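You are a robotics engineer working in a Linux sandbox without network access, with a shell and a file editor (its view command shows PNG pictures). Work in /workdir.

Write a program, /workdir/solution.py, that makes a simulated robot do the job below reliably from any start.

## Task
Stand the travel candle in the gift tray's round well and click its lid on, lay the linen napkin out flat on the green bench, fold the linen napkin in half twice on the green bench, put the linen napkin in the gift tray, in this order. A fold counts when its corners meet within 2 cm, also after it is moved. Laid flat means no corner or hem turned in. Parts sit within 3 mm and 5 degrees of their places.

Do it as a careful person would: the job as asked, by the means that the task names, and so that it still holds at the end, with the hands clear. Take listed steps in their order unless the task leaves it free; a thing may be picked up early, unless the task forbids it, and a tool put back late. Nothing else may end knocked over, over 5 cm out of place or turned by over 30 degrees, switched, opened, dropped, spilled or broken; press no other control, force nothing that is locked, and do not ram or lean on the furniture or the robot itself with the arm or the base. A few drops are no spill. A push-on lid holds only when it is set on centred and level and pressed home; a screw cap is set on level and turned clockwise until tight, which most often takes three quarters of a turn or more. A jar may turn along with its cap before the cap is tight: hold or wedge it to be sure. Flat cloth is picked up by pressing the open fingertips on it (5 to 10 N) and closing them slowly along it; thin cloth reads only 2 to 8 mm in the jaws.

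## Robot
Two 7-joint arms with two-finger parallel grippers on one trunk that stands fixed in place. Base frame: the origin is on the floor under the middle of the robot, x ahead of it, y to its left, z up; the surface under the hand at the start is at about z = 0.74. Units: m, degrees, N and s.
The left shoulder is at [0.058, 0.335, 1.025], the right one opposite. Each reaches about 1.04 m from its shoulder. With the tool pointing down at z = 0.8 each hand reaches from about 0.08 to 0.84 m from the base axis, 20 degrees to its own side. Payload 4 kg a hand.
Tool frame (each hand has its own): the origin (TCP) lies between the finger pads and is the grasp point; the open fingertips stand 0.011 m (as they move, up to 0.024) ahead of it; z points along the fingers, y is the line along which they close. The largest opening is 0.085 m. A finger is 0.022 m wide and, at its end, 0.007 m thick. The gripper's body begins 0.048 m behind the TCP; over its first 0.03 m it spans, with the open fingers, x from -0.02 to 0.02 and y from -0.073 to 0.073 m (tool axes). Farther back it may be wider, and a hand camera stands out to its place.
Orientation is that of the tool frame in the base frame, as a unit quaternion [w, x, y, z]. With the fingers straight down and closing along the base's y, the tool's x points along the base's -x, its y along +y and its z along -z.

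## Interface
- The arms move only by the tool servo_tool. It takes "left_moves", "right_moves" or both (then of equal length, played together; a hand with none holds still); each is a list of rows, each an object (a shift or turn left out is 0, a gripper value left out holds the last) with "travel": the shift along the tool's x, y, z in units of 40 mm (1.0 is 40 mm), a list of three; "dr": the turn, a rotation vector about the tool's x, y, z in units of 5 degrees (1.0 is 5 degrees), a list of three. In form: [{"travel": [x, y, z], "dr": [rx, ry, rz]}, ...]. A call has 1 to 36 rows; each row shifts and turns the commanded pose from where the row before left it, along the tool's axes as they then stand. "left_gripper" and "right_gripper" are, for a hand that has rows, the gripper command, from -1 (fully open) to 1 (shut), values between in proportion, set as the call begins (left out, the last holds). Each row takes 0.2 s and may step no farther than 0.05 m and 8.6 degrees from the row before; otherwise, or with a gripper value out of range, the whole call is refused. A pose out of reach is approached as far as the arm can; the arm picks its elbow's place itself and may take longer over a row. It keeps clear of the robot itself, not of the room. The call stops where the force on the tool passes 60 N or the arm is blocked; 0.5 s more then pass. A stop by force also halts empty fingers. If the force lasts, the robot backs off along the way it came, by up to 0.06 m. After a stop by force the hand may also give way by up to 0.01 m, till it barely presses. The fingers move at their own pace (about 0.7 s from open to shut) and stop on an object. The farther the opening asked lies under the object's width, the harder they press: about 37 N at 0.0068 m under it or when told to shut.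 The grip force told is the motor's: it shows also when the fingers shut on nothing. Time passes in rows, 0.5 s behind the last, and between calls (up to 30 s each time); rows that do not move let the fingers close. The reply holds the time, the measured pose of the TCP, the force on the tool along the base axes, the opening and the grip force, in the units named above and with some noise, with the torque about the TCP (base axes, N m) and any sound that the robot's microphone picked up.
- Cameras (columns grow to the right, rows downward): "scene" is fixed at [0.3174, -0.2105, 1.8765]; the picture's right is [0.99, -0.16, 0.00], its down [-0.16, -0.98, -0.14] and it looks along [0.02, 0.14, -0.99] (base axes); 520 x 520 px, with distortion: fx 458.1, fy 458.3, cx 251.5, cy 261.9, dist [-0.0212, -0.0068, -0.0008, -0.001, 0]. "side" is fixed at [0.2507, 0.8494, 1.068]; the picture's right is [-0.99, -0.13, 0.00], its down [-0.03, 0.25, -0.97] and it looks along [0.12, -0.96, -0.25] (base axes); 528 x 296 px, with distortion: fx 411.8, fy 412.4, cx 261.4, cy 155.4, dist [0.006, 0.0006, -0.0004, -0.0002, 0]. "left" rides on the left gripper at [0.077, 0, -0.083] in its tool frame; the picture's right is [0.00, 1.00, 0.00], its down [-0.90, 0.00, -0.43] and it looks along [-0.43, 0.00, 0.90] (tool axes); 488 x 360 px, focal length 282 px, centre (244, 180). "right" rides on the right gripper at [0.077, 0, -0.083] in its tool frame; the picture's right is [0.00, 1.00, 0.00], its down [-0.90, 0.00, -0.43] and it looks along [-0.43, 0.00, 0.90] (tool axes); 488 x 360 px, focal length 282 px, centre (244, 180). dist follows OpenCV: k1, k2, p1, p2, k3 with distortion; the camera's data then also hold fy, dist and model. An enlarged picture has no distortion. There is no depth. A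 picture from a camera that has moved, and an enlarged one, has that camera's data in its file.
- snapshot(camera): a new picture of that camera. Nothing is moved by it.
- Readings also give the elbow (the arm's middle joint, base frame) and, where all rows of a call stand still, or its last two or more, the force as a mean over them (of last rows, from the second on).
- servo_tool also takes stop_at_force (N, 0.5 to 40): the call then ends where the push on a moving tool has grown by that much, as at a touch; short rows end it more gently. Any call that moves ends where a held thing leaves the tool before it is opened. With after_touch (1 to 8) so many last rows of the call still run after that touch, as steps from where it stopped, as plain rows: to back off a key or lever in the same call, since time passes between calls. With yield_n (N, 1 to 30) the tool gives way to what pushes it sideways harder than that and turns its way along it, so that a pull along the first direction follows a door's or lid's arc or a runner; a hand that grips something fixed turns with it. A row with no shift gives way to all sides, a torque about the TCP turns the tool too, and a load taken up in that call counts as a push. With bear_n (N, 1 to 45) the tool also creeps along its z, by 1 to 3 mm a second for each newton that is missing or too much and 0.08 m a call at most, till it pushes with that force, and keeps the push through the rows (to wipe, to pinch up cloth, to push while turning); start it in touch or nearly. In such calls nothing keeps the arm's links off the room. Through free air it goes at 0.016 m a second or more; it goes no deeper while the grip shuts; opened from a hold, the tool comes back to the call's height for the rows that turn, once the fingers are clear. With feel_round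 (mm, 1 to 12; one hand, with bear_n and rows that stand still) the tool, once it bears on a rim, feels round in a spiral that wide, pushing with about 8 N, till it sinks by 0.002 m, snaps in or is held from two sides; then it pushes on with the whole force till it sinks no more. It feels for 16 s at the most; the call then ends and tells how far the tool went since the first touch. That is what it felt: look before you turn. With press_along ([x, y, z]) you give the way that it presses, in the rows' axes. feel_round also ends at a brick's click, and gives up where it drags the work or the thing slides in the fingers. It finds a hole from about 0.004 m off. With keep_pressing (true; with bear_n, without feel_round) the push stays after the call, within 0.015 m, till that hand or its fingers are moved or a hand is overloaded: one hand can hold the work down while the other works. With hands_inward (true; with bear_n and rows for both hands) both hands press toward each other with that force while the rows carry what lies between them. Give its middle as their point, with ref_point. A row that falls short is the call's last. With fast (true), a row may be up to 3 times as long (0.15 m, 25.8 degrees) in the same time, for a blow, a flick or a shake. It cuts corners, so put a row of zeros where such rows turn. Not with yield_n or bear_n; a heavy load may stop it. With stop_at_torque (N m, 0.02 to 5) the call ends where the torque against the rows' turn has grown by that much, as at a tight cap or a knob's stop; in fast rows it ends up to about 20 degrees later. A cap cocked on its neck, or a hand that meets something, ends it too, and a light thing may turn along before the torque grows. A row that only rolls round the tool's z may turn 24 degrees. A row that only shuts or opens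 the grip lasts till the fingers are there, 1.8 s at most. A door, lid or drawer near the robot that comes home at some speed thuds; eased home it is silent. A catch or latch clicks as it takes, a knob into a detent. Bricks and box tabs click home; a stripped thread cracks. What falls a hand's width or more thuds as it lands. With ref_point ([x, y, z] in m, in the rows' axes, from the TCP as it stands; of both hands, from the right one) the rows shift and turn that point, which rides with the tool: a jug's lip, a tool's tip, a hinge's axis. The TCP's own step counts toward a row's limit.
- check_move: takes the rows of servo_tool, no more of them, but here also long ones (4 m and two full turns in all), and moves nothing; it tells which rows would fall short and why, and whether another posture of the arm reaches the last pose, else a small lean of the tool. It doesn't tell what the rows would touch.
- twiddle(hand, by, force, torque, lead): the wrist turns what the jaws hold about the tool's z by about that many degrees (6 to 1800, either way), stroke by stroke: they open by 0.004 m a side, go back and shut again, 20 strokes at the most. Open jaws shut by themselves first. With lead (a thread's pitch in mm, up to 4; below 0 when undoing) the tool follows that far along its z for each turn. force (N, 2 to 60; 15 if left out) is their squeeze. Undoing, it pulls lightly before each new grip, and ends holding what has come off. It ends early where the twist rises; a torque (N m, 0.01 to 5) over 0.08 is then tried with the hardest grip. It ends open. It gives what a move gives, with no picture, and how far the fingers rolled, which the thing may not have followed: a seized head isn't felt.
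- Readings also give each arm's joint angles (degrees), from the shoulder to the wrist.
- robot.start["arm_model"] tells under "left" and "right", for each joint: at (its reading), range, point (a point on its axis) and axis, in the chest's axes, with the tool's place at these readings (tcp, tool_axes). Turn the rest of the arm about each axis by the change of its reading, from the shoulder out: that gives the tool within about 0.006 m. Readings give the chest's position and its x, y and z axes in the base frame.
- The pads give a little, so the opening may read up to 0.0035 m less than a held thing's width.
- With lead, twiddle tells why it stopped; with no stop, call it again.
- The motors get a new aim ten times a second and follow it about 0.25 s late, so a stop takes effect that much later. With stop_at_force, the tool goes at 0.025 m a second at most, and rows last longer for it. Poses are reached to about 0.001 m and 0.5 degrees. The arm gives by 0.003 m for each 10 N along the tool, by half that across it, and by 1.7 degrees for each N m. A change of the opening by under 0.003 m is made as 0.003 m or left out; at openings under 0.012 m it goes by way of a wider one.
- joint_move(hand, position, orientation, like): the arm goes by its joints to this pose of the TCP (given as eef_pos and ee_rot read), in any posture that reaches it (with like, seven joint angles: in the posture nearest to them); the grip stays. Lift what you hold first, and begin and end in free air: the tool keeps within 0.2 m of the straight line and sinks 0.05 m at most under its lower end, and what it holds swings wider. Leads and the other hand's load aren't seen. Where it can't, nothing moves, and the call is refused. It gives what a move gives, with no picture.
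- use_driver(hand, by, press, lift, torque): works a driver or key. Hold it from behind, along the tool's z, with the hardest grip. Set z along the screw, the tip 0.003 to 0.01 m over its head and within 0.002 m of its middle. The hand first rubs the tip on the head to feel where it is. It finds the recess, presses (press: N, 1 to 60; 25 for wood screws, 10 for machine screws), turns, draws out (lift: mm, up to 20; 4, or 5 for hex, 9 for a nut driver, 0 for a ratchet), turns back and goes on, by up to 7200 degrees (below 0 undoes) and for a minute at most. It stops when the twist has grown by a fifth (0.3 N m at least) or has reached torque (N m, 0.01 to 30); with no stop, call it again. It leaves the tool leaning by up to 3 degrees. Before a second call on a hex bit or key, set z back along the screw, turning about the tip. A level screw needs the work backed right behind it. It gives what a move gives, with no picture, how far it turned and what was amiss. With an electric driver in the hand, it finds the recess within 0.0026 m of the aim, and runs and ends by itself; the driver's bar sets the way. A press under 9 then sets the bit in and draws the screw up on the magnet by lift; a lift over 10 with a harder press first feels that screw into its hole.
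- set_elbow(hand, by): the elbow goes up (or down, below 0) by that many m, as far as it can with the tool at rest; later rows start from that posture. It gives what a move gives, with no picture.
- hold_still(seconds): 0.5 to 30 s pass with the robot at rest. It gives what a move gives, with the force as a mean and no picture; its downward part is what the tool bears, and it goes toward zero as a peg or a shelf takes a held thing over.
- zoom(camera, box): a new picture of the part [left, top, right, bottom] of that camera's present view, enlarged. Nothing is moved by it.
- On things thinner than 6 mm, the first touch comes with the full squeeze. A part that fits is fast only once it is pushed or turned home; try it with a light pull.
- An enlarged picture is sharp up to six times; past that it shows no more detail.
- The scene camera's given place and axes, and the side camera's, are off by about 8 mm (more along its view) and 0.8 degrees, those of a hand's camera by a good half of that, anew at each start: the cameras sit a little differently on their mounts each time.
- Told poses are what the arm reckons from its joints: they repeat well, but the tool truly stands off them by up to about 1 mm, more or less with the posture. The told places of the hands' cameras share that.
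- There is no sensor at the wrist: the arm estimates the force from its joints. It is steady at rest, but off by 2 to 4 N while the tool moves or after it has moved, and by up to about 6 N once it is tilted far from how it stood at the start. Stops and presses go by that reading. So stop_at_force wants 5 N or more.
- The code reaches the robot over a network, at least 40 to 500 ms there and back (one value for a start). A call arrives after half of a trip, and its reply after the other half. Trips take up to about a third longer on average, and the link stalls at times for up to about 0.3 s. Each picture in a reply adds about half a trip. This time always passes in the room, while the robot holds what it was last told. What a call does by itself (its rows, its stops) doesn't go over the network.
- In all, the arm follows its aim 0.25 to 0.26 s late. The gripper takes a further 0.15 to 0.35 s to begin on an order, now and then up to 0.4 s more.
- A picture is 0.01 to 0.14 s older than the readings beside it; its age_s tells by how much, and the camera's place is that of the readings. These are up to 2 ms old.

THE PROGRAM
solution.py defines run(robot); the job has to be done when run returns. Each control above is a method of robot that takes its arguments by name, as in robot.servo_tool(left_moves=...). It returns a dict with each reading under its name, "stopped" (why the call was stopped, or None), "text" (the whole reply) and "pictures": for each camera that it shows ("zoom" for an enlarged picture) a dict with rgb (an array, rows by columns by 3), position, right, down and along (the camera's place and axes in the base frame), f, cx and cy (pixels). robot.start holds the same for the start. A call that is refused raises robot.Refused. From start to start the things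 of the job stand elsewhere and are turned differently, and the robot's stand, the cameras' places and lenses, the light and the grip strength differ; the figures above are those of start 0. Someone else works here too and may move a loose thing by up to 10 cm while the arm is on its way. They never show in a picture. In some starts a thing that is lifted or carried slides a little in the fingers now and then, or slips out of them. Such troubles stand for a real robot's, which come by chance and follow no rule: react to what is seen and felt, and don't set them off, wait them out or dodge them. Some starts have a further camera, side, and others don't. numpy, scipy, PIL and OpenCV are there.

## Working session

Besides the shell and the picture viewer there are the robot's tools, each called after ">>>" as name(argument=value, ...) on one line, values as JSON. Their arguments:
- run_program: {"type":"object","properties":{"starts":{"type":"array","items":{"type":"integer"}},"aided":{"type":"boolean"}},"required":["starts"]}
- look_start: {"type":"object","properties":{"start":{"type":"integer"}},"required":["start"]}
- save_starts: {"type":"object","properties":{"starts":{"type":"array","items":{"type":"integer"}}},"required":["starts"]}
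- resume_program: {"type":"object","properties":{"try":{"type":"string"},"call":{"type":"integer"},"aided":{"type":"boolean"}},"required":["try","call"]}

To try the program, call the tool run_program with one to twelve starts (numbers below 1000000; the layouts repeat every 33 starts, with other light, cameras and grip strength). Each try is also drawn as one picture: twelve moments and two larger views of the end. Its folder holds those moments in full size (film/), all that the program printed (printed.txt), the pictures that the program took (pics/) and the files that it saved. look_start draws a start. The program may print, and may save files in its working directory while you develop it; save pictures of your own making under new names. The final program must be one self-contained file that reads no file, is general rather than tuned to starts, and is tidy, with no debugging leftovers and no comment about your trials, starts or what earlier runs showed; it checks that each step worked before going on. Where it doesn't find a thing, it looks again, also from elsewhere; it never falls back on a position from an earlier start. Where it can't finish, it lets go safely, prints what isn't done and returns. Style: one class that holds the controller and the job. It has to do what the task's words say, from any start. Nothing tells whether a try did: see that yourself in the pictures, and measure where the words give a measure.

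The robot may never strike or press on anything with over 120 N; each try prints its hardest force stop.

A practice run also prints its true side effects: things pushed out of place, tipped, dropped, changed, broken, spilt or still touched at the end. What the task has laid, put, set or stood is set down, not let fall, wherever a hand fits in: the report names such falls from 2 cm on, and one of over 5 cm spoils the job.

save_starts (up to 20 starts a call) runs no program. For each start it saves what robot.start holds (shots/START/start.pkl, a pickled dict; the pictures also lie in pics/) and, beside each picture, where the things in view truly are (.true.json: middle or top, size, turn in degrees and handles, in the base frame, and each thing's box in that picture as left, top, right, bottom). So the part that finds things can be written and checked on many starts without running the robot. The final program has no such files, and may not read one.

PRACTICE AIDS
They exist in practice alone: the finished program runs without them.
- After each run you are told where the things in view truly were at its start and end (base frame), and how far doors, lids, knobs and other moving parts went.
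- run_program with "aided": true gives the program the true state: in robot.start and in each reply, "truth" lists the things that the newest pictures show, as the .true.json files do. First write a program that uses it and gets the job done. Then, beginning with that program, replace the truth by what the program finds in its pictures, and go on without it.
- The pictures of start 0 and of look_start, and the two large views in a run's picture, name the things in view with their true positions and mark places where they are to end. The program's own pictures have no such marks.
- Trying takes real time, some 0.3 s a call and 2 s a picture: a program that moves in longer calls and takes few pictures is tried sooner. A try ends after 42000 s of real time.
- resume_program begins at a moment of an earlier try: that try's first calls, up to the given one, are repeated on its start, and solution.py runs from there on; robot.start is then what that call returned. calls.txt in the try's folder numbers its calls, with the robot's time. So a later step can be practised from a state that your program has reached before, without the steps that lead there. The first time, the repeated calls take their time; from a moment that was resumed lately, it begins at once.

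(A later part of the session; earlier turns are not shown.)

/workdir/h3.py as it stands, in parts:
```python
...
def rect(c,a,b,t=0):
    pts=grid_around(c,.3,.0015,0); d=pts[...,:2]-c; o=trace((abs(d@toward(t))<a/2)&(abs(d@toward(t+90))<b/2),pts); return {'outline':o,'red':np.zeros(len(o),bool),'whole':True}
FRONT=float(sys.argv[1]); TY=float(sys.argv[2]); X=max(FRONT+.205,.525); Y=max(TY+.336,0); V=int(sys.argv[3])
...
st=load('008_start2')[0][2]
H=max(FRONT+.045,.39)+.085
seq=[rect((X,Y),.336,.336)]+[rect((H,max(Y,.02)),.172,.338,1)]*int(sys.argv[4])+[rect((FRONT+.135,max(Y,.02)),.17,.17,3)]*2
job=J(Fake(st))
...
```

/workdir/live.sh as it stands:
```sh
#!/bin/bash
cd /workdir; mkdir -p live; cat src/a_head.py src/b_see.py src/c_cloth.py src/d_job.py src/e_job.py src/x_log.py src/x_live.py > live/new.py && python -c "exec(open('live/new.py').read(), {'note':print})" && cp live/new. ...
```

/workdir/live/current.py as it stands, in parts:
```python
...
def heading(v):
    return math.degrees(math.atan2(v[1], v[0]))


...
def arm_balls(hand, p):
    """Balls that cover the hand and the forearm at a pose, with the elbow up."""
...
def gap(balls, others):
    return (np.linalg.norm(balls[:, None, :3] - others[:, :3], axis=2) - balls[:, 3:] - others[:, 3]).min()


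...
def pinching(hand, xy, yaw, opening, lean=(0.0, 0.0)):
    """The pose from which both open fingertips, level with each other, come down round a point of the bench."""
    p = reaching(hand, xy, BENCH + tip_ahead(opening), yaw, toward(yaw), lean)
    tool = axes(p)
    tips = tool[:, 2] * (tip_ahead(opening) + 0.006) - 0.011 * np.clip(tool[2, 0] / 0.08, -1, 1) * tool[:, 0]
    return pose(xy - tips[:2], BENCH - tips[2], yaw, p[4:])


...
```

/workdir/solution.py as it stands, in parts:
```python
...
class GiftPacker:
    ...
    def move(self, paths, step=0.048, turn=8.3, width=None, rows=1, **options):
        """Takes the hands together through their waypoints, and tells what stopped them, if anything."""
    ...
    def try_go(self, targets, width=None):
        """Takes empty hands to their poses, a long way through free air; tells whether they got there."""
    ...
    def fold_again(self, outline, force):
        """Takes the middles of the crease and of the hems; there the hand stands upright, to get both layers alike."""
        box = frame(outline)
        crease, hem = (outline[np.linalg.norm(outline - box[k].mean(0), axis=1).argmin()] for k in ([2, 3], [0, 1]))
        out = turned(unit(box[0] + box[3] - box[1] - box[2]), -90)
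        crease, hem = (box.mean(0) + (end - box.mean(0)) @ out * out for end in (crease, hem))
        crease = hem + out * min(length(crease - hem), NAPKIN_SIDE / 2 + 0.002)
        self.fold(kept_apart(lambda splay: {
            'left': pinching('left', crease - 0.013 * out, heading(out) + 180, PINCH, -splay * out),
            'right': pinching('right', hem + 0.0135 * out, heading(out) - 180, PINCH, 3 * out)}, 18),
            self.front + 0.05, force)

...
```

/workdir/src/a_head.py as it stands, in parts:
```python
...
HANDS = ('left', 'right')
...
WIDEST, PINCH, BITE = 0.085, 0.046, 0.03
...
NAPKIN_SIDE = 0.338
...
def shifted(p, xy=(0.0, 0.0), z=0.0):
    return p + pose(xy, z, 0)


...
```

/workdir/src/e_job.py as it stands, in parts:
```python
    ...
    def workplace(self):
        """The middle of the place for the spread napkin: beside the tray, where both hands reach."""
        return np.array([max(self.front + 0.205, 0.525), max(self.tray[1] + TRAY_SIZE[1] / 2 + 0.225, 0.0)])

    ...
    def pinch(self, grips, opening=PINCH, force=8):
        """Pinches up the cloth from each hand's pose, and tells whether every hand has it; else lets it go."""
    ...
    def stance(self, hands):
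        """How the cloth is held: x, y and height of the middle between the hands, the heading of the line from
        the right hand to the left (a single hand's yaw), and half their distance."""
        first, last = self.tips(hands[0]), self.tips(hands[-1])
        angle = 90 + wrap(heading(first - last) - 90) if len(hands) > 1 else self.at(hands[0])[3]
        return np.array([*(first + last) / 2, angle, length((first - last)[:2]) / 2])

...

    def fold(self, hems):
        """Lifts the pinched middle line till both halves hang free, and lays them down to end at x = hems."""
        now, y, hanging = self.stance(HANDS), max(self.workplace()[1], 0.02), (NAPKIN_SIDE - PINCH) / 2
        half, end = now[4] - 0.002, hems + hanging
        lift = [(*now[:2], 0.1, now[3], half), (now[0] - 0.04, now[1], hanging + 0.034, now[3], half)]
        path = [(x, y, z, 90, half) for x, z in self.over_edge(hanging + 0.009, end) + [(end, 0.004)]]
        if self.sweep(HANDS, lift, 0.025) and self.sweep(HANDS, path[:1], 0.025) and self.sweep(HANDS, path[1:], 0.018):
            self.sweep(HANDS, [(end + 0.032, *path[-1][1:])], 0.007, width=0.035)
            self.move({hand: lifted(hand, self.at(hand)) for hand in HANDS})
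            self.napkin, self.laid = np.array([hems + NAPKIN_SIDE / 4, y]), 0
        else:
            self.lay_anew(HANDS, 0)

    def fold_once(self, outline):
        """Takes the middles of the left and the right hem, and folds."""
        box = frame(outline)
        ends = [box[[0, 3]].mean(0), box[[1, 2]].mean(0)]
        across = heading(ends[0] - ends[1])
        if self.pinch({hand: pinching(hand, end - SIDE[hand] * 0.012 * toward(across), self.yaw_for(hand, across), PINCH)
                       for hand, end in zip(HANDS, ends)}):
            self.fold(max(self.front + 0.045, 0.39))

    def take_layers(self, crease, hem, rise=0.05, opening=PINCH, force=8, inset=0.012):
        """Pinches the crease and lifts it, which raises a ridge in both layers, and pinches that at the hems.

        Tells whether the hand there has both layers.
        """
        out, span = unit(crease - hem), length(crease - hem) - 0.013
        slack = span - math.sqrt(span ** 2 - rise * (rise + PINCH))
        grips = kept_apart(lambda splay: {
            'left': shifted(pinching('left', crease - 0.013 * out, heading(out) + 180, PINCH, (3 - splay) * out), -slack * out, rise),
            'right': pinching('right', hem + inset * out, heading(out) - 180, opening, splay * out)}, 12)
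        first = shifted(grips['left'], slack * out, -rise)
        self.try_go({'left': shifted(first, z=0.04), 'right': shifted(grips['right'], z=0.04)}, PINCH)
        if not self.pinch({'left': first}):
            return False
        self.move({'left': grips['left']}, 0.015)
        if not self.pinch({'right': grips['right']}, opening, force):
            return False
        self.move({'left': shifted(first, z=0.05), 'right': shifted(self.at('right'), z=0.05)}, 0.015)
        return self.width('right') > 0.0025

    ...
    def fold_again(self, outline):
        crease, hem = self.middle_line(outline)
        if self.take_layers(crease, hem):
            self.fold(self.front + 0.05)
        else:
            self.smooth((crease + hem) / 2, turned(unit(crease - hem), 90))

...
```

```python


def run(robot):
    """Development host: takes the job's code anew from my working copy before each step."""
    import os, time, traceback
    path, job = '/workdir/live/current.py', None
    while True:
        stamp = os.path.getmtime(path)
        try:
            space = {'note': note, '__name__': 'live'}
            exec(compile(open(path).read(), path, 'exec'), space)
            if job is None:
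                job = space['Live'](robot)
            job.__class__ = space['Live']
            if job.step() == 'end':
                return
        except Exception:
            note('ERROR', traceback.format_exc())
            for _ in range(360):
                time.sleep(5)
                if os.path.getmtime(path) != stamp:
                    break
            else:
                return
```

```bash
cd /workdir && python - <<'EOF'
s=open('src/e_job.py').read()
s=s.replace('''    def fold(self, hems):
        """Lifts the pinched middle line till both halves hang free, and lays them down to end at x = hems."""
        now, y, hanging = self.stance(HANDS), max(self.workplace()[1], 0.02), (NAPKIN_SIDE - PINCH) / 2
''','''    def fold(self, hems, y):
        """Lifts the pinched middle line till both halves hang free, and lays them down to end at x = hems."""
        now, y, hanging = self.stance(HANDS), max(self.workplace()[1], y), (NAPKIN_SIDE - PINCH) / 2
''')
s=s.replace("self.fold(max(self.front + 0.045, 0.39))","self.fold(max(self.front + 0.045, 0.39), np.interp(self.front, [0.35, 0.46], [0.02, 0.1]))")
s=s.replace("self.fold(self.front + 0.05)","self.fold(self.front + 0.05, 0.02)")
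s=s.replace('''PINCH, (3 - splay) * out), -slack * out, rise),''','''PINCH, (3 - splay) * out), -slack * out),''')
s=s.replace('''        first = shifted(grips['left'], slack * out, -rise)
        self.try_go({'left': shifted(first, z=0.04), 'right': shifted(grips['right'], z=0.04)}, PINCH)
''','''        first = shifted(grips['left'], slack * out)
        self.try_go({'left': shifted(first, z=0.04), 'right': shifted(grips['right'], -0.02 * out, 0.04)}, PINCH)
''')
s=s.replace("self.move({'left': grips['left']}, 0.015)","self.move({'left': shifted(grips['left'], z=rise)}, 0.015)")
open('src/e_job.py','w').write(s)
s=open('h3.py').read()
s=s.replace("rect((H,max(Y,.02)),.172,.338,1)","rect((H,max(Y,np.interp(FRONT,[.35,.46],[.02,.1]))),.172,.338,1)")
open('h3.py','w').write(s)
EOF
./live.sh; python h3.py .458 -.335 1 2 | grep -v bear | head -50 | cut -c1-170; cat src/x_host.py > /dev/null; cat > host.sh <<'EOF'
#!/bin/bash
cd /workdir; cat src/a_head.py src/x_host.py src/dev.py > solution.py; python -c "import ast;ast.parse(open('solution.py').read())"
EOF
chmod +x host.sh; ./host.sh
```

```text
    mount {'left': array([0., 0., 0., 0., 0., 0.]), 'right': array([0., 0., 0., 0., 0., 0.])} front 0.458
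    lid at 0 well [ 0.538 -0.335]
    VARIANT 0.458 tray [ 0.649 -0.335] [-1.  0.]
    FLAT 
    W 4.0/20 4.0/20
    TRY 0.035 0.046 8 0.012
{'left': 2, 'right': 2, 'leftG': -0.08, 'rightG': -0.08} [0.655, 0.1, 0.809, 181.005, -11.998, -0.21] [0.498, 0.097, 0.809, -178.995, 15.998, 0.281] gap 0.006
{'left': 2} [0.655, 0.1, 0.775, 181.005, -11.998, -0.21] gap -0.001
{'left': 1} [0.655, 0.1, 0.769, 181.005, -11.998, -0.21] gap -0.002
{'left': 1, 'leftG': 1.0} [0.655, 0.1, 0.769, 181.005, -11.998, -0.21] gap -0.002
    W 4.0/20
{'left': 3} [0.646, 0.1, 0.804, 181.005, -11.998, -0.21] gap 0.009
{'right': 1, 'rightG': -0.08} [0.518, 0.097, 0.809, -178.995, 15.998, 0.281] gap -0.003
{'right': 2} [0.518, 0.097, 0.775, -178.995, 15.998, 0.281] gap 0.017
{'right': 1} [0.518, 0.097, 0.769, -178.995, 15.998, 0.281] gap 0.022
{'right': 1, 'rightG': 1.0} [0.518, 0.097, 0.769, -178.995, 15.998, 0.281] gap 0.022
    W 4.0/20
{'left': 4, 'right': 4} [0.655, 0.1, 0.819, 181.005, -11.998, -0.21] [0.518, 0.097, 0.819, -178.995, 15.998, 0.281] gap -0.005
    RESULT 0.035/0.046/8/0.012 k0 W 4.0 4.0 | before  97 253 858 316 | after 535  44 203 840 | gaps 457 950 914 716
{'left': 3, 'right': 3} [0.655, 0.1, 0.776, 181.005, -11.998, -0.21] [0.518, 0.097, 0.775, -178.995, 15.998, 0.281] gap 0.006
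{'left': 1, 'right': 1, 'leftG': 0.06, 'rightG': 0.06} [0.655, 0.1, 0.776, 181.005, -11.998, -0.21] [0.518, 0.097, 0.775, -178.995, 15.998, 0.281] gap 0.006
{'left': 1, 'right': 1} [0.655, 0.1, 0.812, 181.005, -11.998, -0.21] [0.518, 0.097, 0.811, -178.995, 15.998, 0.281] gap -0.003
{'left': 5, 'right': 5} [0.586, 0.199, 0.808, 181.005, 0.0, 0.0] [0.59, -0.001, 0.808, -178.995, 0.0, 0.0] gap 0.056
{'left': 4, 'right': 4} [0.586, 0.199, 0.768, 181.005, 0.0, 0.0] [0.59, -0.001, 0.768, -178.995, 0.0, 0.0] gap 0.056
{'left': 3, 'right': 3} [0.586, 0.239, 0.89, 181.005, 0.0, 0.0] [0.59, -0.041, 0.89, -178.995, 0.0, 0.0] gap 0.136
    TRY 0.065 0.046 8 0.012
{'left': 2, 'right': 2, 'leftG': -0.08, 'rightG': -0.08} [0.655, 0.1, 0.809, 181.005, -10.998, -0.193] [0.499, 0.097, 0.809, -178.995, 13.998, 0.245] gap 0.002
{'left': 2} [0.655, 0.1, 0.775, 181.005, -10.998, -0.193] gap -0.004
{'left': 1} [0.655, 0.1, 0.769, 181.005, -10.998, -0.193] gap -0.005
{'left': 1, 'leftG': 1.0} [0.655, 0.1, 0.769, 181.005, -10.998, -0.193] gap -0.005
    W 4.0/20
{'left': 5} [0.63, 0.099, 0.834, 181.005, -10.998, -0.193] gap 0.014
{'right': 1, 'rightG': -0.08} [0.519, 0.097, 0.809, -178.995, 13.998, 0.245] gap 0.007
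{'right': 2} [0.519, 0.097, 0.775, -178.995, 13.998, 0.245] gap 0.018
{'right': 1} [0.519, 0.097, 0.769, -178.995, 13.998, 0.245] gap 0.018
{'right': 1, 'rightG': 1.0} [0.519, 0.097, 0.769, -178.995, 13.998, 0.245] gap 0.018
    W 4.0/20
{'left': 4, 'right': 4} [0.655, 0.1, 0.819, 181.005, -10.998, -0.193] [0.519, 0.097, 0.819, -178.995, 13.998, 0.245] gap -0.012
    RESULT 0.065/0.046/8/0.012 k1 W 4.0 4.0 | before 341 424 223 374 | after 156 450  57 200 | gaps 132 715 431 606
{'left': 3, 'right': 3} [0.655, 0.1, 0.776, 181.005, -10.998, -0.193] [0.519, 0.097, 0.776, -178.995, 13.998, 0.245] gap -0.000
{'left': 1, 'right': 1, 'leftG': 0.06, 'rightG': 0.06} [0.655, 0.1, 0.776, 181.005, -10.998, -0.193] [0.519, 0.097, 0.776, -178.995, 13.998, 0.245] gap -0.000
{'left': 1, 'right': 1} [0.655, 0.1, 0.812, 181.005, -10.998, -0.193] [0.519, 0.097, 0.811, -178.995, 13.998, 0.245] gap -0.010
{'left': 4, 'right': 4} [0.586, 0.199, 0.808, 181.005, 0.0, 0.0] [0.59, -0.001, 0.808, -178.995, 0.0, 0.0] gap 0.056
{'left': 4, 'right': 4} [0.586, 0.199, 0.768, 181.005, 0.0, 0.0] [0.59, -0.001, 0.768, -178.995, 0.0, 0.0] gap 0.056
{'left': 3, 'right': 3} [0.586, 0.239, 0.89, 181.005, 0.0, 0.0] [0.59, -0.041, 0.89, -178.995, 0.0, 0.0] gap 0.136
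    SPOILT
    CHOICE 0 0 (0,F,88)
    W 4.0/20 4.0/20
    half 0.12857163490848666
    CHOICE 0 0 (0,T,93)
```

```bash
cd /workdir && cat > t6.py <<'EOF'
G={'note':print}; exec(open('live/current.py').read(),G); globals().update(G)
for front in (.408,.458):
  for d in (.045,.03):
    for y in (-.03,.02,.06,.1):
        hem=np.array([front+d,y]); out=np.array([1.,0]); crease=hem+.17*out; row=[]
        for splay in (6,9,12,15,18):
            l=pinching('left', crease - 0.013 * out, 180, PINCH, -12 * out); r=pinching('right', hem + .012 * out, -180, PINCH, splay * out)
            g=[gap(arm_balls('left',shifted(l,-s*out,a)),arm_balls('right',shifted(r,z=b))) for s,a,b in ((0,0,.03),(.02,.05,0),(0,.05,.05))]
            row.append('%d:%3.0f%4.0f%4.0f'%(splay,*np.array(g)*1e3))
        print(front,d,y,'l%.0f'%l[4],*row,sep=' | ')
EOF
python t6.py; grep -n "joint_move" runs/019_start1/log.txt | sed -n '/#52[0-9]/p' | cut -c1-330; sed -n '/^#520 /,/^#526 /p' runs/019_start1/log.txt | cut -c1-260;  sed -n '/^#391 /,/^#400 /p' runs/021_start67/log.txt | cut -c1-360
```

```text
0.408 | 0.045 | -0.03 | l-10 | 6: -4   0  -3 | 9:  7   8  10 | 12: 14  15  17 | 15: 23  23  25 | 18: 34  31  35
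0.408 | 0.045 | 0.02 | l-12 | 6: -6   3  -2 | 9:  0  11   4 | 12:  9  18  12 | 15: 20  26  22 | 18: 32  34  34
0.408 | 0.045 | 0.06 | l-12 | 6:-10   3  -4 | 9: -3  11   2 | 12:  7  18  11 | 15: 18  26  21 | 18: 31  34  33
0.408 | 0.045 | 0.1 | l-12 | 6:-12   3  -5 | 9: -4  11   1 | 12:  6  18  10 | 15: 18  26  20 | 18: 31  34  33
0.408 | 0.03 | -0.03 | l-12 | 6:  6   3   7 | 9: 12  11  15 | 12: 21  18  23 | 15: 31  26  33 | 18: 42  34  44
0.408 | 0.03 | 0.02 | l-12 | 6:  0   3   4 | 9:  8  11  12 | 12: 17  18  20 | 15: 28  26  31 | 18: 41  34  43
0.408 | 0.03 | 0.06 | l-12 | 6: -2   3   3 | 9:  6  11  11 | 12: 15  18  19 | 15: 27  26  30 | 18: 40  34  42
0.408 | 0.03 | 0.1 | l-12 | 6: -4   3   3 | 9:  4  11  10 | 12: 15  18  19 | 15: 27  26  30 | 18: 40  34  42
0.458 | 0.045 | -0.03 | l0 | 6:-33  -5 -30 | 9:-24   3 -22 | 12:-13  11 -11 | 15:  0  15   2 | 18: 11  20  14
0.458 | 0.045 | 0.02 | l-6 | 6:-32  -5 -29 | 9:-19   2 -17 | 12:-10   9  -7 | 15: -4  17  -1 | 18:  5  23   7
0.458 | 0.045 | 0.06 | l-9 | 6:-28  -1 -26 | 9:-24   6 -20 | 12:-18  13 -15 | 15: -9  21  -7 | 18:  1  29   3
0.458 | 0.045 | 0.1 | l-12 | 6:-39  -0 -35 | 9:-34  11 -31 | 12:-25  18 -23 | 15:-14  26 -13 | 18: -2  34  -0
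0.458 | 0.03 | -0.03 | l-3 | 6:-27  -6 -24 | 9:-17   1 -14 | 12: -4   8  -2 | 15:  9  15  11 | 18: 17  20  20
0.458 | 0.03 | 0.02 | l-8 | 6:-23  -3 -21 | 9:-11   5  -8 | 12: -6  12  -2 | 15:  2  20   5 | 18: 12  27  15
0.458 | 0.03 | 0.06 | l-12 | 6:-26   3 -23 | 9:-21  11 -18 | 12:-12  18 -11 | 15: -2  26  -1 | 18: 10  34  11
0.458 | 0.03 | 0.1 | l-12 | 6:-31   3 -26 | 9:-25  11 -21 | 12:-16  18 -13 | 15: -4  26  -2 | 18:  9  34  10
641:#521 joint_move {'hand': 'left', 'position': [0.644, 0.019, 0.89], 'orientation': [0.013, 0.999, 0.005, -0.038], 'like': [8.337, 35.0, -30.0, 85.0, 20.0, 65.0, -28.896]} real 9 t=1133.3 | l [0.6447, 0.0189, 0.8901] F[2.0, 0.8, 0.0] w0.0852 g0.1
#520 snapshot {'camera': 'right'} real 1 nap [[0.508, -0.156, 0.741], [0.502, -0.15, 0.744], [0.499, 0.187, 0.741], [0.5, 0.181, 0.741]] open 0.52 top 0.749
    SEE
    STATE [174, 342] h8 a0.057 0.52 top9 [9, 6]
    LOOSE 1
    FOLDS 1
#521 joint_move {'hand': 'left', 'position': [0.644, 0.019, 0.89], 'orientation': [0.013, 0.999, 0.005, -0.038], 'like': [8.337, 35.0, -30.0, 85.0, 20.0, 65.0, -28.896]} real 9 t=1133.3 | l [0.6447, 0.0189, 0.8901] F[2.0, 0.8, 0.0] w0.0852 g0.1
#522 servo_tool {'left_moves': 14, 'right_moves': 14, 'left_gripper': -0.882, 'right_gripper': -0.882} real 8 t=1137.2 | l [0.6448, 0.0194, 0.8006] F[-0.5, -1.2, 1.8] w0.0804 g0.1 | r [0.5102, 0.0179, 0.8006] F[-0.5, -0.6, 1.6] w0.0804 g0.0
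#523 servo_tool {'left_moves': 2, 'right_moves': 2} real 3 t=1138.3 | l [0.6439, 0.0183, 0.7653] F[-0.3, -1.1, 0.4] w0.0804 g0.1 | r [0.5092, 0.0168, 0.7662] F[-0.3, 0.0, 1.2] w0.0804 g0.0
#524 servo_tool {'left_moves': 1, 'right_moves': 1} real 4 t=1139.1 | l [0.6442, 0.0188, 0.7593] F[-0.4, -0.3, 1.7] w0.0804 g0.0 | r [0.511, 0.0178, 0.7607] F[-1.0, -0.5, 2.3] w0.0804 g0.1
#525 servo_tool {'left_moves': 6, 'right_moves': 6, 'bear_n': 8} real 11 t=1140.9 | l [0.644, 0.0185, 0.7545] F[-0.2, -0.4, 7.3] w0.0816 g2.1 | r [0.512, 0.0179, 0.7558] F[-0.8, -1.2, 6.7] w0.0808 g1.6
#526 servo_tool {'left_moves': 2, 'right_moves': 2, 'bear_n': 8, 'left_gripper': -0.412, 'right_gripper': -0.412} real 17 t=1143.1 | l [0.6458, 0.0183, 0.7608] F[-0.1, 0.3, 8.7] w0.0604 g3.2 | r [0.5132, 0.0195, 0.762] F[0.7, 1.8, 8.8] w0.06 g2.8
#391 snapshot {'camera': 'right'} real 2 nap [[0.503, -0.15, 0.747], [0.496, 0.184, 0.741], [0.501, 0.189, 0.741], [0.506, -0.147, 0.741]] open 0.52 top 0.747
    SEE
    STATE [172, 339] h8 a0.056 0.52 top7 [7, 7]
    FOLD2 20
#392 joint_move {'hand': 'left', 'position': [0.647, 0.021, 0.89], 'orientation': [0.013, 0.999, 0.013, -0.038], 'like': [8.048, 35.0, -30.0, 85.0, 20.0, 65.0, -29.518]} real 13 t=936.8 | l [0.6464, 0.0212, 0.8901] F[-0.6, 2.0, 0.0] w0.0851 g0.0
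#393 servo_tool {'left_moves': 13, 'right_moves': 13, 'left_gripper': -0.082, 'right_gripper': -0.082} real 11 t=941.5 | l [0.6472, 0.0303, 0.8017] F[-4.2, 14.7, -6.5] w0.0464 g0.0 | r [0.5244, 0.0093, 0.8125] F[5.6, -12.9, 8.4] w0.0461 g0.0
#394 servo_tool {'left_moves': 1, 'right_moves': 1, 'left_gripper': -0.082, 'right_gripper': -0.082} real 3 t=942.6 | l [0.648, 0.0298, 0.8036] F[-2.1, 13.1, -5.9] w0.0464 g0.0 | r [0.5218, 0.0103, 0.8106] F[3.0, -10.4, 6.8] w0.0461 g0.0
#395 servo_tool {'left_moves': 2, 'right_moves': 2} real 5 t=944.3 | l [0.6518, 0.0281, 0.8888] F[-0.7, 14.4, -6.8] w0.0464 g0.0 | r [0.5238, 0.0124, 0.8918] F[-0.3, -13.9, 6.2] w0.0461 g0.1
    EMPTY
#396 joint_move {'hand': 'left', 'position': [0.584, 0.15, 1.06], 'orientation': [0.0, 0.737, 0.676, 0.0], 'like': [-0.587, 35.0, -30.0, 85.0, 20.0, 65.0, -104.413]} real 13 t=949.0 | l [0.5835, 0.1496, 1.0606] F[1.0, 0.7, 0.6] w0.0464 g0.0
#397 joint_move {'hand': 'right', 'position': [0.584, -0.11, 1.06], 'orientation': [0.0, 0.737, -0.676, 0.0], 'like': [3.132, 35.0, -30.0, 85.0, 20.0, 65.0, -108.132]} real 11 t=953.0 | r [0.5839, -0.1104, 1.0599] F[0.1, 1.2, 1.1] w0.0461 g0.0
#398 servo_tool {'left_moves': 1, 'right_moves': 1, 'left_gripper': -1.0, 'right_gripper': -1.0} real 4 t=954.5 | l [0.5842, 0.15, 1.0604] F[0.5, 0.6, 1.3] w0.0851 g0.0 | r [0.5838, -0.1103, 1.0601] F[0.5, 1.7, 1.7] w0.0851 g0.1
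#399 snapshot {'camera': 'left'} real 2 nap [[0.503, -0.15, 0.747], [0.496, 0.184, 0.741], [0.501, 0.189, 0.741], [0.506, -0.147, 0.741]] open 0.52 top 0.747
#400 snapshot {'camera': 'right'} real 2 nap [[0.503, -0.15, 0.747], [0.496, 0.184, 0.741], [0.501, 0.189, 0.741], [0.506, -0.147, 0.741]] open 0.52 top 0.747
```

```bash
cd /workdir && python - <<'EOF'
s=open('src/e_job.py').read()
s=s.replace("def fold(self, hems, y):","def fold(self, hems):").replace("max(self.workplace()[1], y)","max(self.workplace()[1], 0.02)")
s=s.replace("self.fold(max(self.front + 0.045, 0.39), np.interp(self.front, [0.35, 0.46], [0.02, 0.1]))","self.fold(max(self.front + 0.03, 0.39))")
s=s.replace("self.fold(self.front + 0.05, 0.02)","self.fold(self.front + 0.05)")
s=s.replace("""shifted(pinching('left', crease - 0.013 * out, heading(out) + 180, PINCH, (3 - splay) * out), -slack * out),""","""pinching('left', crease - 0.013 * out, heading(out) + 180, PINCH, -splay * out),""")
s=s.replace('''        first = shifted(grips['left'], slack * out)
        self.try_go({'left': shifted(first, z=0.04), 'right': shifted(grips['right'], -0.02 * out, 0.04)}, PINCH)
        if not self.pinch({'left': first}):
''','''        self.try_go({hand: shifted(p, z=0.04) for hand, p in grips.items()}, PINCH)
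        if not self.pinch({'left': grips['left']}):
''')
s=s.replace("self.move({'left': shifted(grips['left'], z=rise)}, 0.015)","self.move({'left': shifted(grips['left'], -slack * out, rise), 'right': shifted(grips['right'], z=0.03)}, 0.015)")
s=s.replace("self.move({'left': shifted(first, z=0.05),","self.move({'left': shifted(grips['left'], z=0.05),")
open('src/e_job.py','w').write(s)
s=open('h3.py').read()
s=s.replace("max(Y,np.interp(FRONT,[.35,.46],[.02,.1]))","max(Y,.02)").replace("FRONT+.045","FRONT+.03")
open('h3.py','w').write(s)
EOF
./live.sh; python h3.py .458 -.335 1 2 | grep -v bear | head -36 | cut -c1-170; grep -n "def take_layers" -A24 src/e_job.py
```

```text
    mount {'left': array([0., 0., 0., 0., 0., 0.]), 'right': array([0., 0., 0., 0., 0., 0.])} front 0.458
    lid at 0 well [ 0.538 -0.335]
    VARIANT 0.458 tray [ 0.649 -0.335] [-1.  0.]
    FLAT 
    W 4.0/20 4.0/20
    TRY 0.035 0.046 8 0.012
{'left': 2, 'right': 2, 'leftG': -0.08, 'rightG': -0.08} [0.639, 0.021, 0.808, 181.005, -8.999, -0.158] [0.505, 0.019, 0.809, -178.995, 11.998, 0.21] gap 0.002
{'left': 2} [0.639, 0.021, 0.774, 181.005, -8.999, -0.158] gap -0.004
{'left': 1} [0.639, 0.021, 0.768, 181.005, -8.999, -0.158] gap -0.005
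{'left': 1, 'leftG': 1.0} [0.639, 0.021, 0.768, 181.005, -8.999, -0.158] gap -0.005
    W 4.0/20
{'left': 3, 'right': 3} [0.63, 0.021, 0.803, 181.005, -8.999, -0.158] [0.505, 0.019, 0.799, -178.995, 11.998, 0.21] gap 0.007
{'right': 1, 'rightG': -0.08} [0.505, 0.019, 0.809, -178.995, 11.998, 0.21] gap 0.003
{'right': 2} [0.505, 0.019, 0.775, -178.995, 11.998, 0.21] gap 0.021
{'right': 1} [0.505, 0.019, 0.769, -178.995, 11.998, 0.21] gap 0.023
{'right': 1, 'rightG': 1.0} [0.505, 0.019, 0.769, -178.995, 11.998, 0.21] gap 0.023
    W 4.0/20
{'left': 4, 'right': 4} [0.639, 0.021, 0.818, 181.005, -8.999, -0.158] [0.505, 0.019, 0.819, -178.995, 11.998, 0.21] gap -0.000
    RESULT 0.035/0.046/8/0.012 k0 W 4.0 4.0 | before 300 551 757 340 | after 863 477 612  45 | gaps 260 568 661 1002
{'left': 3, 'right': 3} [0.639, 0.021, 0.776, 181.005, -8.999, -0.158] [0.505, 0.019, 0.776, -178.995, 11.998, 0.21] gap 0.008
{'left': 1, 'right': 1, 'leftG': 0.06, 'rightG': 0.06} [0.639, 0.021, 0.776, 181.005, -8.999, -0.158] [0.505, 0.019, 0.776, -178.995, 11.998, 0.21] gap 0.008
{'left': 1, 'right': 1} [0.639, 0.021, 0.812, 181.005, -8.999, -0.158] [0.505, 0.019, 0.812, -178.995, 11.998, 0.21] gap 0.001
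{'left': 4, 'right': 4} [0.571, 0.12, 0.808, 181.005, -0.0, 0.0] [0.575, -0.08, 0.808, -178.995, 0.0, -0.0] gap 0.056
{'left': 4, 'right': 4} [0.571, 0.12, 0.768, 181.005, -0.0, 0.0] [0.575, -0.08, 0.768, -178.995, 0.0, -0.0] gap 0.056
{'left': 3, 'right': 3} [0.571, 0.16, 0.89, 181.005, -0.0, 0.0] [0.575, -0.12, 0.89, -178.995, 0.0, -0.0] gap 0.136
    TRY 0.065 0.046 8 0.012
{'left': 2, 'right': 2, 'leftG': -0.08, 'rightG': -0.08} [0.639, 0.021, 0.808, 181.005, -8.999, -0.158] [0.505, 0.019, 0.809, -178.995, 11.998, 0.21] gap 0.002
{'left': 2} [0.639, 0.021, 0.774, 181.005, -8.999, -0.158] gap -0.004
{'left': 1} [0.639, 0.021, 0.768, 181.005, -8.999, -0.158] gap -0.005
{'left': 1, 'leftG': 1.0} [0.639, 0.021, 0.768, 181.005, -8.999, -0.158] gap -0.005
    W 4.0/20
{'left': 5, 'right': 5} [0.614, 0.021, 0.833, 181.005, -8.999, -0.158] [0.505, 0.019, 0.799, -178.995, 11.998, 0.21] gap 0.010
{'right': 1, 'rightG': -0.08} [0.505, 0.019, 0.809, -178.995, 11.998, 0.21] gap 0.007
{'right': 2} [0.505, 0.019, 0.775, -178.995, 11.998, 0.21] gap 0.010
{'right': 1} [0.505, 0.019, 0.769, -178.995, 11.998, 0.21] gap 0.010
{'right': 1, 'rightG': 1.0} [0.505, 0.019, 0.769, -178.995, 11.998, 0.21] gap 0.010
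317:    def take_layers(self, crease, hem, rise=0.05, opening=PINCH, force=8, inset=0.012):
318-        """Pinches the crease and lifts it, which raises a ridge in both layers, and pinches that at the hems.
319-
320-        Tells whether the hand there has both layers.
321-        """
322-        out, span = unit(crease - hem), length(crease - hem) - 0.013
323-        slack = span - math.sqrt(span ** 2 - rise * (rise + PINCH))
324-        grips = kept_apart(lambda splay: {
325-            'left': pinching('left', crease - 0.013 * out, heading(out) + 180, PINCH, -splay * out),
326-            'right': pinching('right', hem + inset * out, heading(out) - 180, opening, splay * out)}, 12)
327-        self.try_go({hand: shifted(p, z=0.04) for hand, p in grips.items()}, PINCH)
328-        if not self.pinch({'left': grips['left']}):
329-            return False
330-        self.move({'left': shifted(grips['left'], -slack * out, rise), 'right': shifted(grips['right'], z=0.03)}, 0.015)
331-        if not self.pinch({'right': grips['right']}, opening, force):
332-            return False
333-        self.move({'left': shifted(grips['left'], z=0.05), 'right': shifted(self.at('right'), z=0.05)}, 0.015)
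334-        return self.width('right') > 0.0025
335-
336-    def smooth(self, middle, along):
337-        """Sets the once folded napkin down again and draws its halves apart."""
338-        self.move({h: shifted(self.at(h), z=min(0.012 - self.tips(h)[2], 0) * self.has_cloth(h)) for h in HANDS}, 0.02)
339-        self.hold(HANDS, width=0.04)
340-        self.move({h: shifted(self.at(h), z=max(0.05 - self.tips(h)[2], 0)) for h in HANDS})
341-        poses = {h: touching(h, middle + SIDE[h] * 0.1 * along, self.at(h)[3], 0.004) for h in HANDS}
```

```bash
cd /workdir && python - <<'EOF'
s=open('src/e_job.py').read()
s=s.replace("""opening, splay * out)}, 12)""","""opening, splay * out)},
            np.interp(self.front, [0.4, 0.46], [12, 17]))""")
open('src/e_job.py','w').write(s)
EOF
./live.sh && ./host.sh && python h3.py .458 -.335 1 2 | grep -o "gap .*" | sort | uniq -c | head -5; tail -30 solution.py | head -12
```

```text
      8 gap 0.009
      2 gap 0.010
      2 gap 0.014
      6 gap 0.016
      1 gap 0.019
                    elif o['name'].startswith('travel') and getattr(self, 'parts', True): s += f" {o['name'][-3:]} {o['centre']} tilt {o['tilt']}"
            self.log.write(s + '\n')
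            return r
        return call

    def thing(self, name):
        for o in self.truth or []:
            if o['name'] == name: return o


_LOG = []
```

>>> run_program(starts=[34,61,35,45,40,47,43,52,36,59,33,58], aided=true)

```text
start 34: the program did not end by itself; ended at 7208 s after 3195 calls; force stops 1, the hardest at 108 N; side effects: gift napkin is still touched; picture: runs/022_start34/film.png
truly, at the start (base frame, m): travel candle middle [0.522, 0.379, 0.76], turned 34.0 degrees; travel candle lid middle [0.527, 0.218, 0.746], turned 74.0 degrees; linen napkin middle [0.778, 0.262, 0.762], its own corners [[0.669, 0.28, 0.746], [0.752, 0.202, 0.741], [0.735, 0.193, 0.748], [0.864, 0.356, 0.741]], 24% lying open; green bench top [0.794, 0.0, 0.74], turned -90.0 degrees; gift tray top [0.682, -0.335, 0.745], turned -90.0 degrees; gift tray middle [0.649, -0.335, 0.752], turned -90.0 degrees
truly, at the end (base frame, m): travel candle middle [0.539, -0.334, 0.768], turned 33.0 degrees; travel candle lid middle [0.539, -0.334, 0.784], turned 74.0 degrees; linen napkin middle [0.566, 0.01, 0.748], its own corners [[0.527, 0.179, 0.741], [0.487, -0.143, 0.742], [0.485, -0.141, 0.744], [0.528, 0.175, 0.742]], 44% lying open; green bench top [0.794, 0.0, 0.74], turned -90.0 degrees; gift tray top [0.682, -0.335, 0.745], turned -90.0 degrees; gift tray middle [0.649, -0.335, 0.752], turned -90.0 degrees

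start 61: the program did not end by itself; ended at 6906 s after 3012 calls; force stops 1, the hardest at 128 N; side effects: gift napkin is still touched; picture: runs/022_start61/film.png
truly, at the start (base frame, m): travel candle middle [0.645, 0.188, 0.76], turned -52.0 degrees; travel candle lid middle [0.541, 0.301, 0.746], turned 0.0 degrees; linen napkin middle [0.802, 0.305, 0.761], its own corners [[0.704, 0.338, 0.744], [0.718, 0.245, 0.741], [0.767, 0.237, 0.775], [0.918, 0.377, 0.741]], 23% lying open; green bench top [0.794, 0.0, 0.74], turned -90.0 degrees; gift tray top [0.682, -0.335, 0.745], turned -90.0 degrees; gift tray middle [0.649, -0.335, 0.752], turned -90.0 degrees
truly, at the end (base frame, m): travel candle middle [0.539, -0.335, 0.768], turned -52.0 degrees; travel candle lid middle [0.539, -0.335, 0.784], turned 0.0 degrees; linen napkin middle [0.618, 0.058, 0.761], its own corners [[0.599, -0.082, 0.741], [0.507, 0.144, 0.741], [0.504, 0.147, 0.742], [0.597, -0.073, 0.753]], 36% lying open; green bench top [0.794, 0.0, 0.74], turned -90.0 degrees; gift tray top [0.683, -0.335, 0.745], turned -90.0 degrees; gift tray middle [0.65, -0.335, 0.752], turned -90.0 degrees

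start 35: the simulator could not run this start; take another

start 45: the program did not end by itself; ended at 6987 s after 2900 calls; force stops 0; side effects: none; picture: runs/022_start45/film.png
truly, at the start (base frame, m): travel candle middle [0.268, 0.21, 0.76], turned 13.0 degrees; travel candle lid middle [0.429, 0.365, 0.746], turned 50.0 degrees; linen napkin middle [0.504, 0.223, 0.762], its own corners [[0.413, 0.261, 0.746], [0.471, 0.149, 0.741], [0.48, 0.164, 0.761], [0.593, 0.337, 0.741]], 21% lying open; green bench top [0.544, -0.05, 0.74], turned -90.0 degrees; gift tray top [0.432, -0.385, 0.745], turned -90.0 degrees; gift tray middle [0.399, -0.385, 0.752], turned -90.0 degrees; short pink pillar candle middle [0.802, 0.517, 0.775], turned -75.0 degrees
truly, at the end (base frame, m): travel candle middle [0.288, -0.384, 0.768], turned -38.0 degrees; travel candle lid middle [0.288, -0.384, 0.785], turned 50.0 degrees; linen napkin middle [0.639, 0.005, 0.745], its own corners [[0.476, -0.143, 0.741], [0.515, 0.183, 0.741], [0.7, 0.149, 0.744], [0.715, -0.166, 0.757]], 73% lying open; green bench top [0.544, -0.05, 0.74], turned -90.0 degrees; gift tray top [0.432, -0.385, 0.745], turned -90.0 degrees; short pink pillar candle middle [0.802, 0.517, 0.775], turned -75.0 degrees

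start 40: the simulator could not run this start; take another

start 47: the program did not end by itself; ended at 6993 s after 2753 calls; force stops 0; side effects: gift napkin is still touched; picture: runs/022_start47/film.png
truly, at the start (base frame, m): travel candle middle [0.587, 0.342, 0.76], turned 126.0 degrees; travel candle lid middle [0.499, 0.113, 0.746], turned 3.0 degrees; linen napkin middle [0.715, 0.258, 0.761], its own corners [[0.608, 0.264, 0.741], [0.689, 0.188, 0.741], [0.697, 0.175, 0.765], [0.797, 0.393, 0.741]], 26% lying open; green bench top [0.744, -0.05, 0.74], turned -90.0 degrees; gift tray top [0.632, -0.385, 0.745], turned -90.0 degrees; gift tray middle [0.599, -0.385, 0.752], turned -90.0 degrees
truly, at the end (base frame, m): travel candle middle [0.489, -0.384, 0.768], turned 80.0 degrees; travel candle lid middle [0.489, -0.384, 0.784], turned -46.0 degrees; linen napkin middle [0.802, -0.002, 0.748], its own corners [[0.787, -0.162, 0.742], [0.814, 0.138, 0.742], [0.789, 0.159, 0.756], [0.773, -0.153, 0.745]], 25% lying open; green bench top [0.744, -0.05, 0.74], turned -90.0 degrees; gift tray top [0.632, -0.385, 0.745], turned -90.0 degrees; gift tray middle [0.599, -0.385, 0.752], turned -90.0 degrees

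start 43: the program did not end by itself; ended at 7098 s after 3350 calls; force stops 0; side effects: gift napkin is still touched; picture: runs/022_start43/film.png
truly, at the start (base frame, m): travel candle middle [0.526, 0.217, 0.76], turned 51.0 degrees; travel candle lid middle [0.473, -0.074, 0.746], turned 43.0 degrees; linen napkin middle [0.704, 0.079, 0.765], its own corners [[0.615, 0.118, 0.763], [0.635, 0.014, 0.741], [0.651, 0.006, 0.741], [0.826, 0.136, 0.741]], 21% lying open; green bench top [0.694, -0.2, 0.74], turned -90.0 degrees; gift tray top [0.582, -0.535, 0.745], turned -90.0 degrees; gift tray middle [0.549, -0.535, 0.752], turned -90.0 degrees
truly, at the end (base frame, m): travel candle middle [0.439, -0.536, 0.768], turned 54.0 degrees; travel candle lid middle [0.439, -0.536, 0.784], turned -6.0 degrees; linen napkin middle [0.304, -0.002, 0.993], its own corners [[0.294, 0.161, 0.833], [0.313, 0.17, 1.101], [0.312, -0.169, 1.099], [0.31, -0.158, 0.84]], 6% lying open; green bench top [0.694, -0.2, 0.74], turned -90.0 degrees; gift tray top [0.582, -0.535, 0.745], turned -90.0 degrees

start 52: the program did not end by itself; ended at 6895 s after 3252 calls; force stops 0; side effects: gift napkin is still touched; picture: runs/022_start52/film.png
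truly, at the start (base frame, m): travel candle middle [0.488, -0.023, 0.76], turned 49.0 degrees; travel candle lid middle [0.428, 0.208, 0.746], turned 19.0 degrees; linen napkin middle [0.657, 0.157, 0.766], its own corners [[0.552, 0.185, 0.741], [0.63, 0.092, 0.741], [0.63, 0.096, 0.78], [0.746, 0.278, 0.741]], 27% lying open; green bench top [0.694, -0.1, 0.74], turned -90.0 degrees; gift tray top [0.582, -0.435, 0.745], turned -90.0 degrees; gift tray middle [0.549, -0.435, 0.752], turned -90.0 degrees
truly, at the end (base frame, m): travel candle middle [0.439, -0.434, 0.768], turned -1.0 degrees; travel candle lid middle [0.439, -0.434, 0.784], turned -37.0 degrees; linen napkin middle [0.605, 0.001, 0.994], its own corners [[0.587, -0.158, 0.831], [0.603, -0.167, 1.099], [0.598, 0.169, 1.097], [0.596, 0.163, 0.836]], 5% lying open; green bench top [0.694, -0.1, 0.74], turned -90.0 degrees; gift tray top [0.583, -0.435, 0.745], turned -90.0 degrees

start 36: the program did not end by itself; ended at 6893 s after 3175 calls; force stops 0; side effects: gift napkin is still touched; picture: runs/022_start36/film.png
truly, at the start (base frame, m): travel candle middle [0.489, 0.129, 0.76], turned 151.0 degrees; travel candle lid middle [0.388, 0.188, 0.746], turned -138.0 degrees; linen napkin middle [0.648, 0.233, 0.764], its own corners [[0.562, 0.265, 0.746], [0.607, 0.162, 0.741], [0.609, 0.166, 0.773], [0.731, 0.337, 0.741]], 21% lying open; green bench top [0.644, -0.05, 0.74], turned -90.0 degrees; gift tray top [0.532, -0.385, 0.745], turned -90.0 degrees; gift tray middle [0.499, -0.385, 0.752], turned -90.0 degrees
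truly, at the end (base frame, m): travel candle middle [0.388, -0.384, 0.768], turned 145.0 degrees; travel candle lid middle [0.388, -0.384, 0.784], turned 169.0 degrees; linen napkin middle [0.465, 0.023, 0.748], its own corners [[0.391, 0.165, 0.744], [0.39, 0.165, 0.743], [0.395, -0.123, 0.741], [0.395, -0.107, 0.755]], 41% lying open; green bench top [0.644, -0.05, 0.74], turned -90.0 degrees; gift tray top [0.532, -0.385, 0.745], turned -90.0 degrees; gift tray middle [0.499, -0.385, 0.752], turned -90.0 degrees

start 59: the program did not end by itself; ended at 6794 s after 3340 calls; force stops 0; side effects: gift napkin is still touched; picture: runs/022_start59/film.png
truly, at the start (base frame, m): travel candle middle [0.435, 0.435, 0.76], turned 94.0 degrees; travel candle lid middle [0.494, 0.29, 0.746], turned 117.0 degrees; linen napkin middle [0.56, 0.493, 0.761], its own corners [[0.478, 0.55, 0.746], [0.485, 0.443, 0.741], [0.562, 0.403, 0.818], [0.675, 0.57, 0.741]], 23% lying open; green bench top [0.644, 0.15, 0.74], turned -90.0 degrees; gift tray top [0.532, -0.185, 0.745], turned -90.0 degrees; gift tray middle [0.499, -0.185, 0.752], turned -90.0 degrees
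truly, at the end (base frame, m): travel candle middle [0.388, -0.184, 0.768], turned 99.0 degrees; travel candle lid middle [0.388, -0.184, 0.784], turned 120.0 degrees; linen napkin middle [0.482, 0.137, 0.743], its own corners [[0.432, 0.31, 0.742], [0.398, -0.016, 0.741], [0.399, -0.017, 0.749], [0.428, 0.296, 0.742]], 48% lying open; green bench top [0.644, 0.15, 0.74], turned -90.0 degrees; gift tray top [0.532, -0.185, 0.745], turned -90.0 degrees; gift tray middle [0.499, -0.185, 0.752], turned -90.0 degrees

start 33: the program did not end by itself; ended at 7200 s after 3207 calls; force stops 0; side effects: gift napkin is still touched; picture: runs/022_start33/film.png
truly, at the start (base frame, m): travel candle middle [0.363, 0.326, 0.76], turned 180.0 degrees; travel candle lid middle [0.359, 0.156, 0.746], turned 144.0 degrees; linen napkin middle [0.574, 0.155, 0.767], its own corners [[0.489, 0.206, 0.744], [0.516, 0.095, 0.741], [0.524, 0.097, 0.741], [0.669, 0.236, 0.741]], 20% lying open; green bench top [0.594, -0.1, 0.74], turned -90.0 degrees; gift tray top [0.482, -0.435, 0.745], turned -90.0 degrees; gift tray middle [0.449, -0.435, 0.752], turned -90.0 degrees
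truly, at the end (base frame, m): travel candle middle [0.338, -0.436, 0.768], turned -180.0 degrees; travel candle lid middle [0.338, -0.436, 0.784], turned 95.0 degrees; linen napkin middle [0.471, 0.027, 0.748], its own corners [[0.4, 0.178, 0.741], [0.403, -0.117, 0.741], [0.401, -0.121, 0.742], [0.398, 0.164, 0.749]], 41% lying open; green bench top [0.594, -0.1, 0.74], turned -90.0 degrees; gift tray top [0.482, -0.435, 0.745], turned -90.0 degrees

start 58: the program did not end by itself; ended at 6971 s after 3132 calls; force stops 0; side effects: gift napkin is still touched; picture: runs/022_start58/film.png
truly, at the start (base frame, m): travel candle middle [0.329, 0.355, 0.76], turned 85.0 degrees; travel candle lid middle [0.326, 0.218, 0.746], turned -61.0 degrees; linen napkin middle [0.578, 0.175, 0.763], its own corners [[0.479, 0.157, 0.745], [0.554, 0.103, 0.741], [0.561, 0.086, 0.75], [0.714, 0.243, 0.741]], 22% lying open; green bench top [0.594, -0.1, 0.74], turned -90.0 degrees; gift tray top [0.482, -0.435, 0.745], turned -90.0 degrees; gift tray middle [0.449, -0.435, 0.752], turned -90.0 degrees; short pink pillar candle middle [0.852, 0.467, 0.775], turned -75.0 degrees; tall pink pillar candle middle [0.874, 0.55, 0.79], turned -99.0 degrees
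truly, at the end (base frame, m): travel candle middle [0.339, -0.434, 0.768], turned 86.0 degrees; travel candle lid middle [0.339, -0.434, 0.784], turned -112.0 degrees; linen napkin middle [0.482, 0.016, 0.743], its own corners [[0.433, 0.188, 0.741], [0.405, -0.145, 0.741], [0.405, -0.142, 0.751], [0.436, 0.182, 0.749]], 47% lying open; green bench top [0.594, -0.1, 0.74], turned -90.0 degrees; gift tray top [0.482, -0.435, 0.745], turned -90.0 degrees
```

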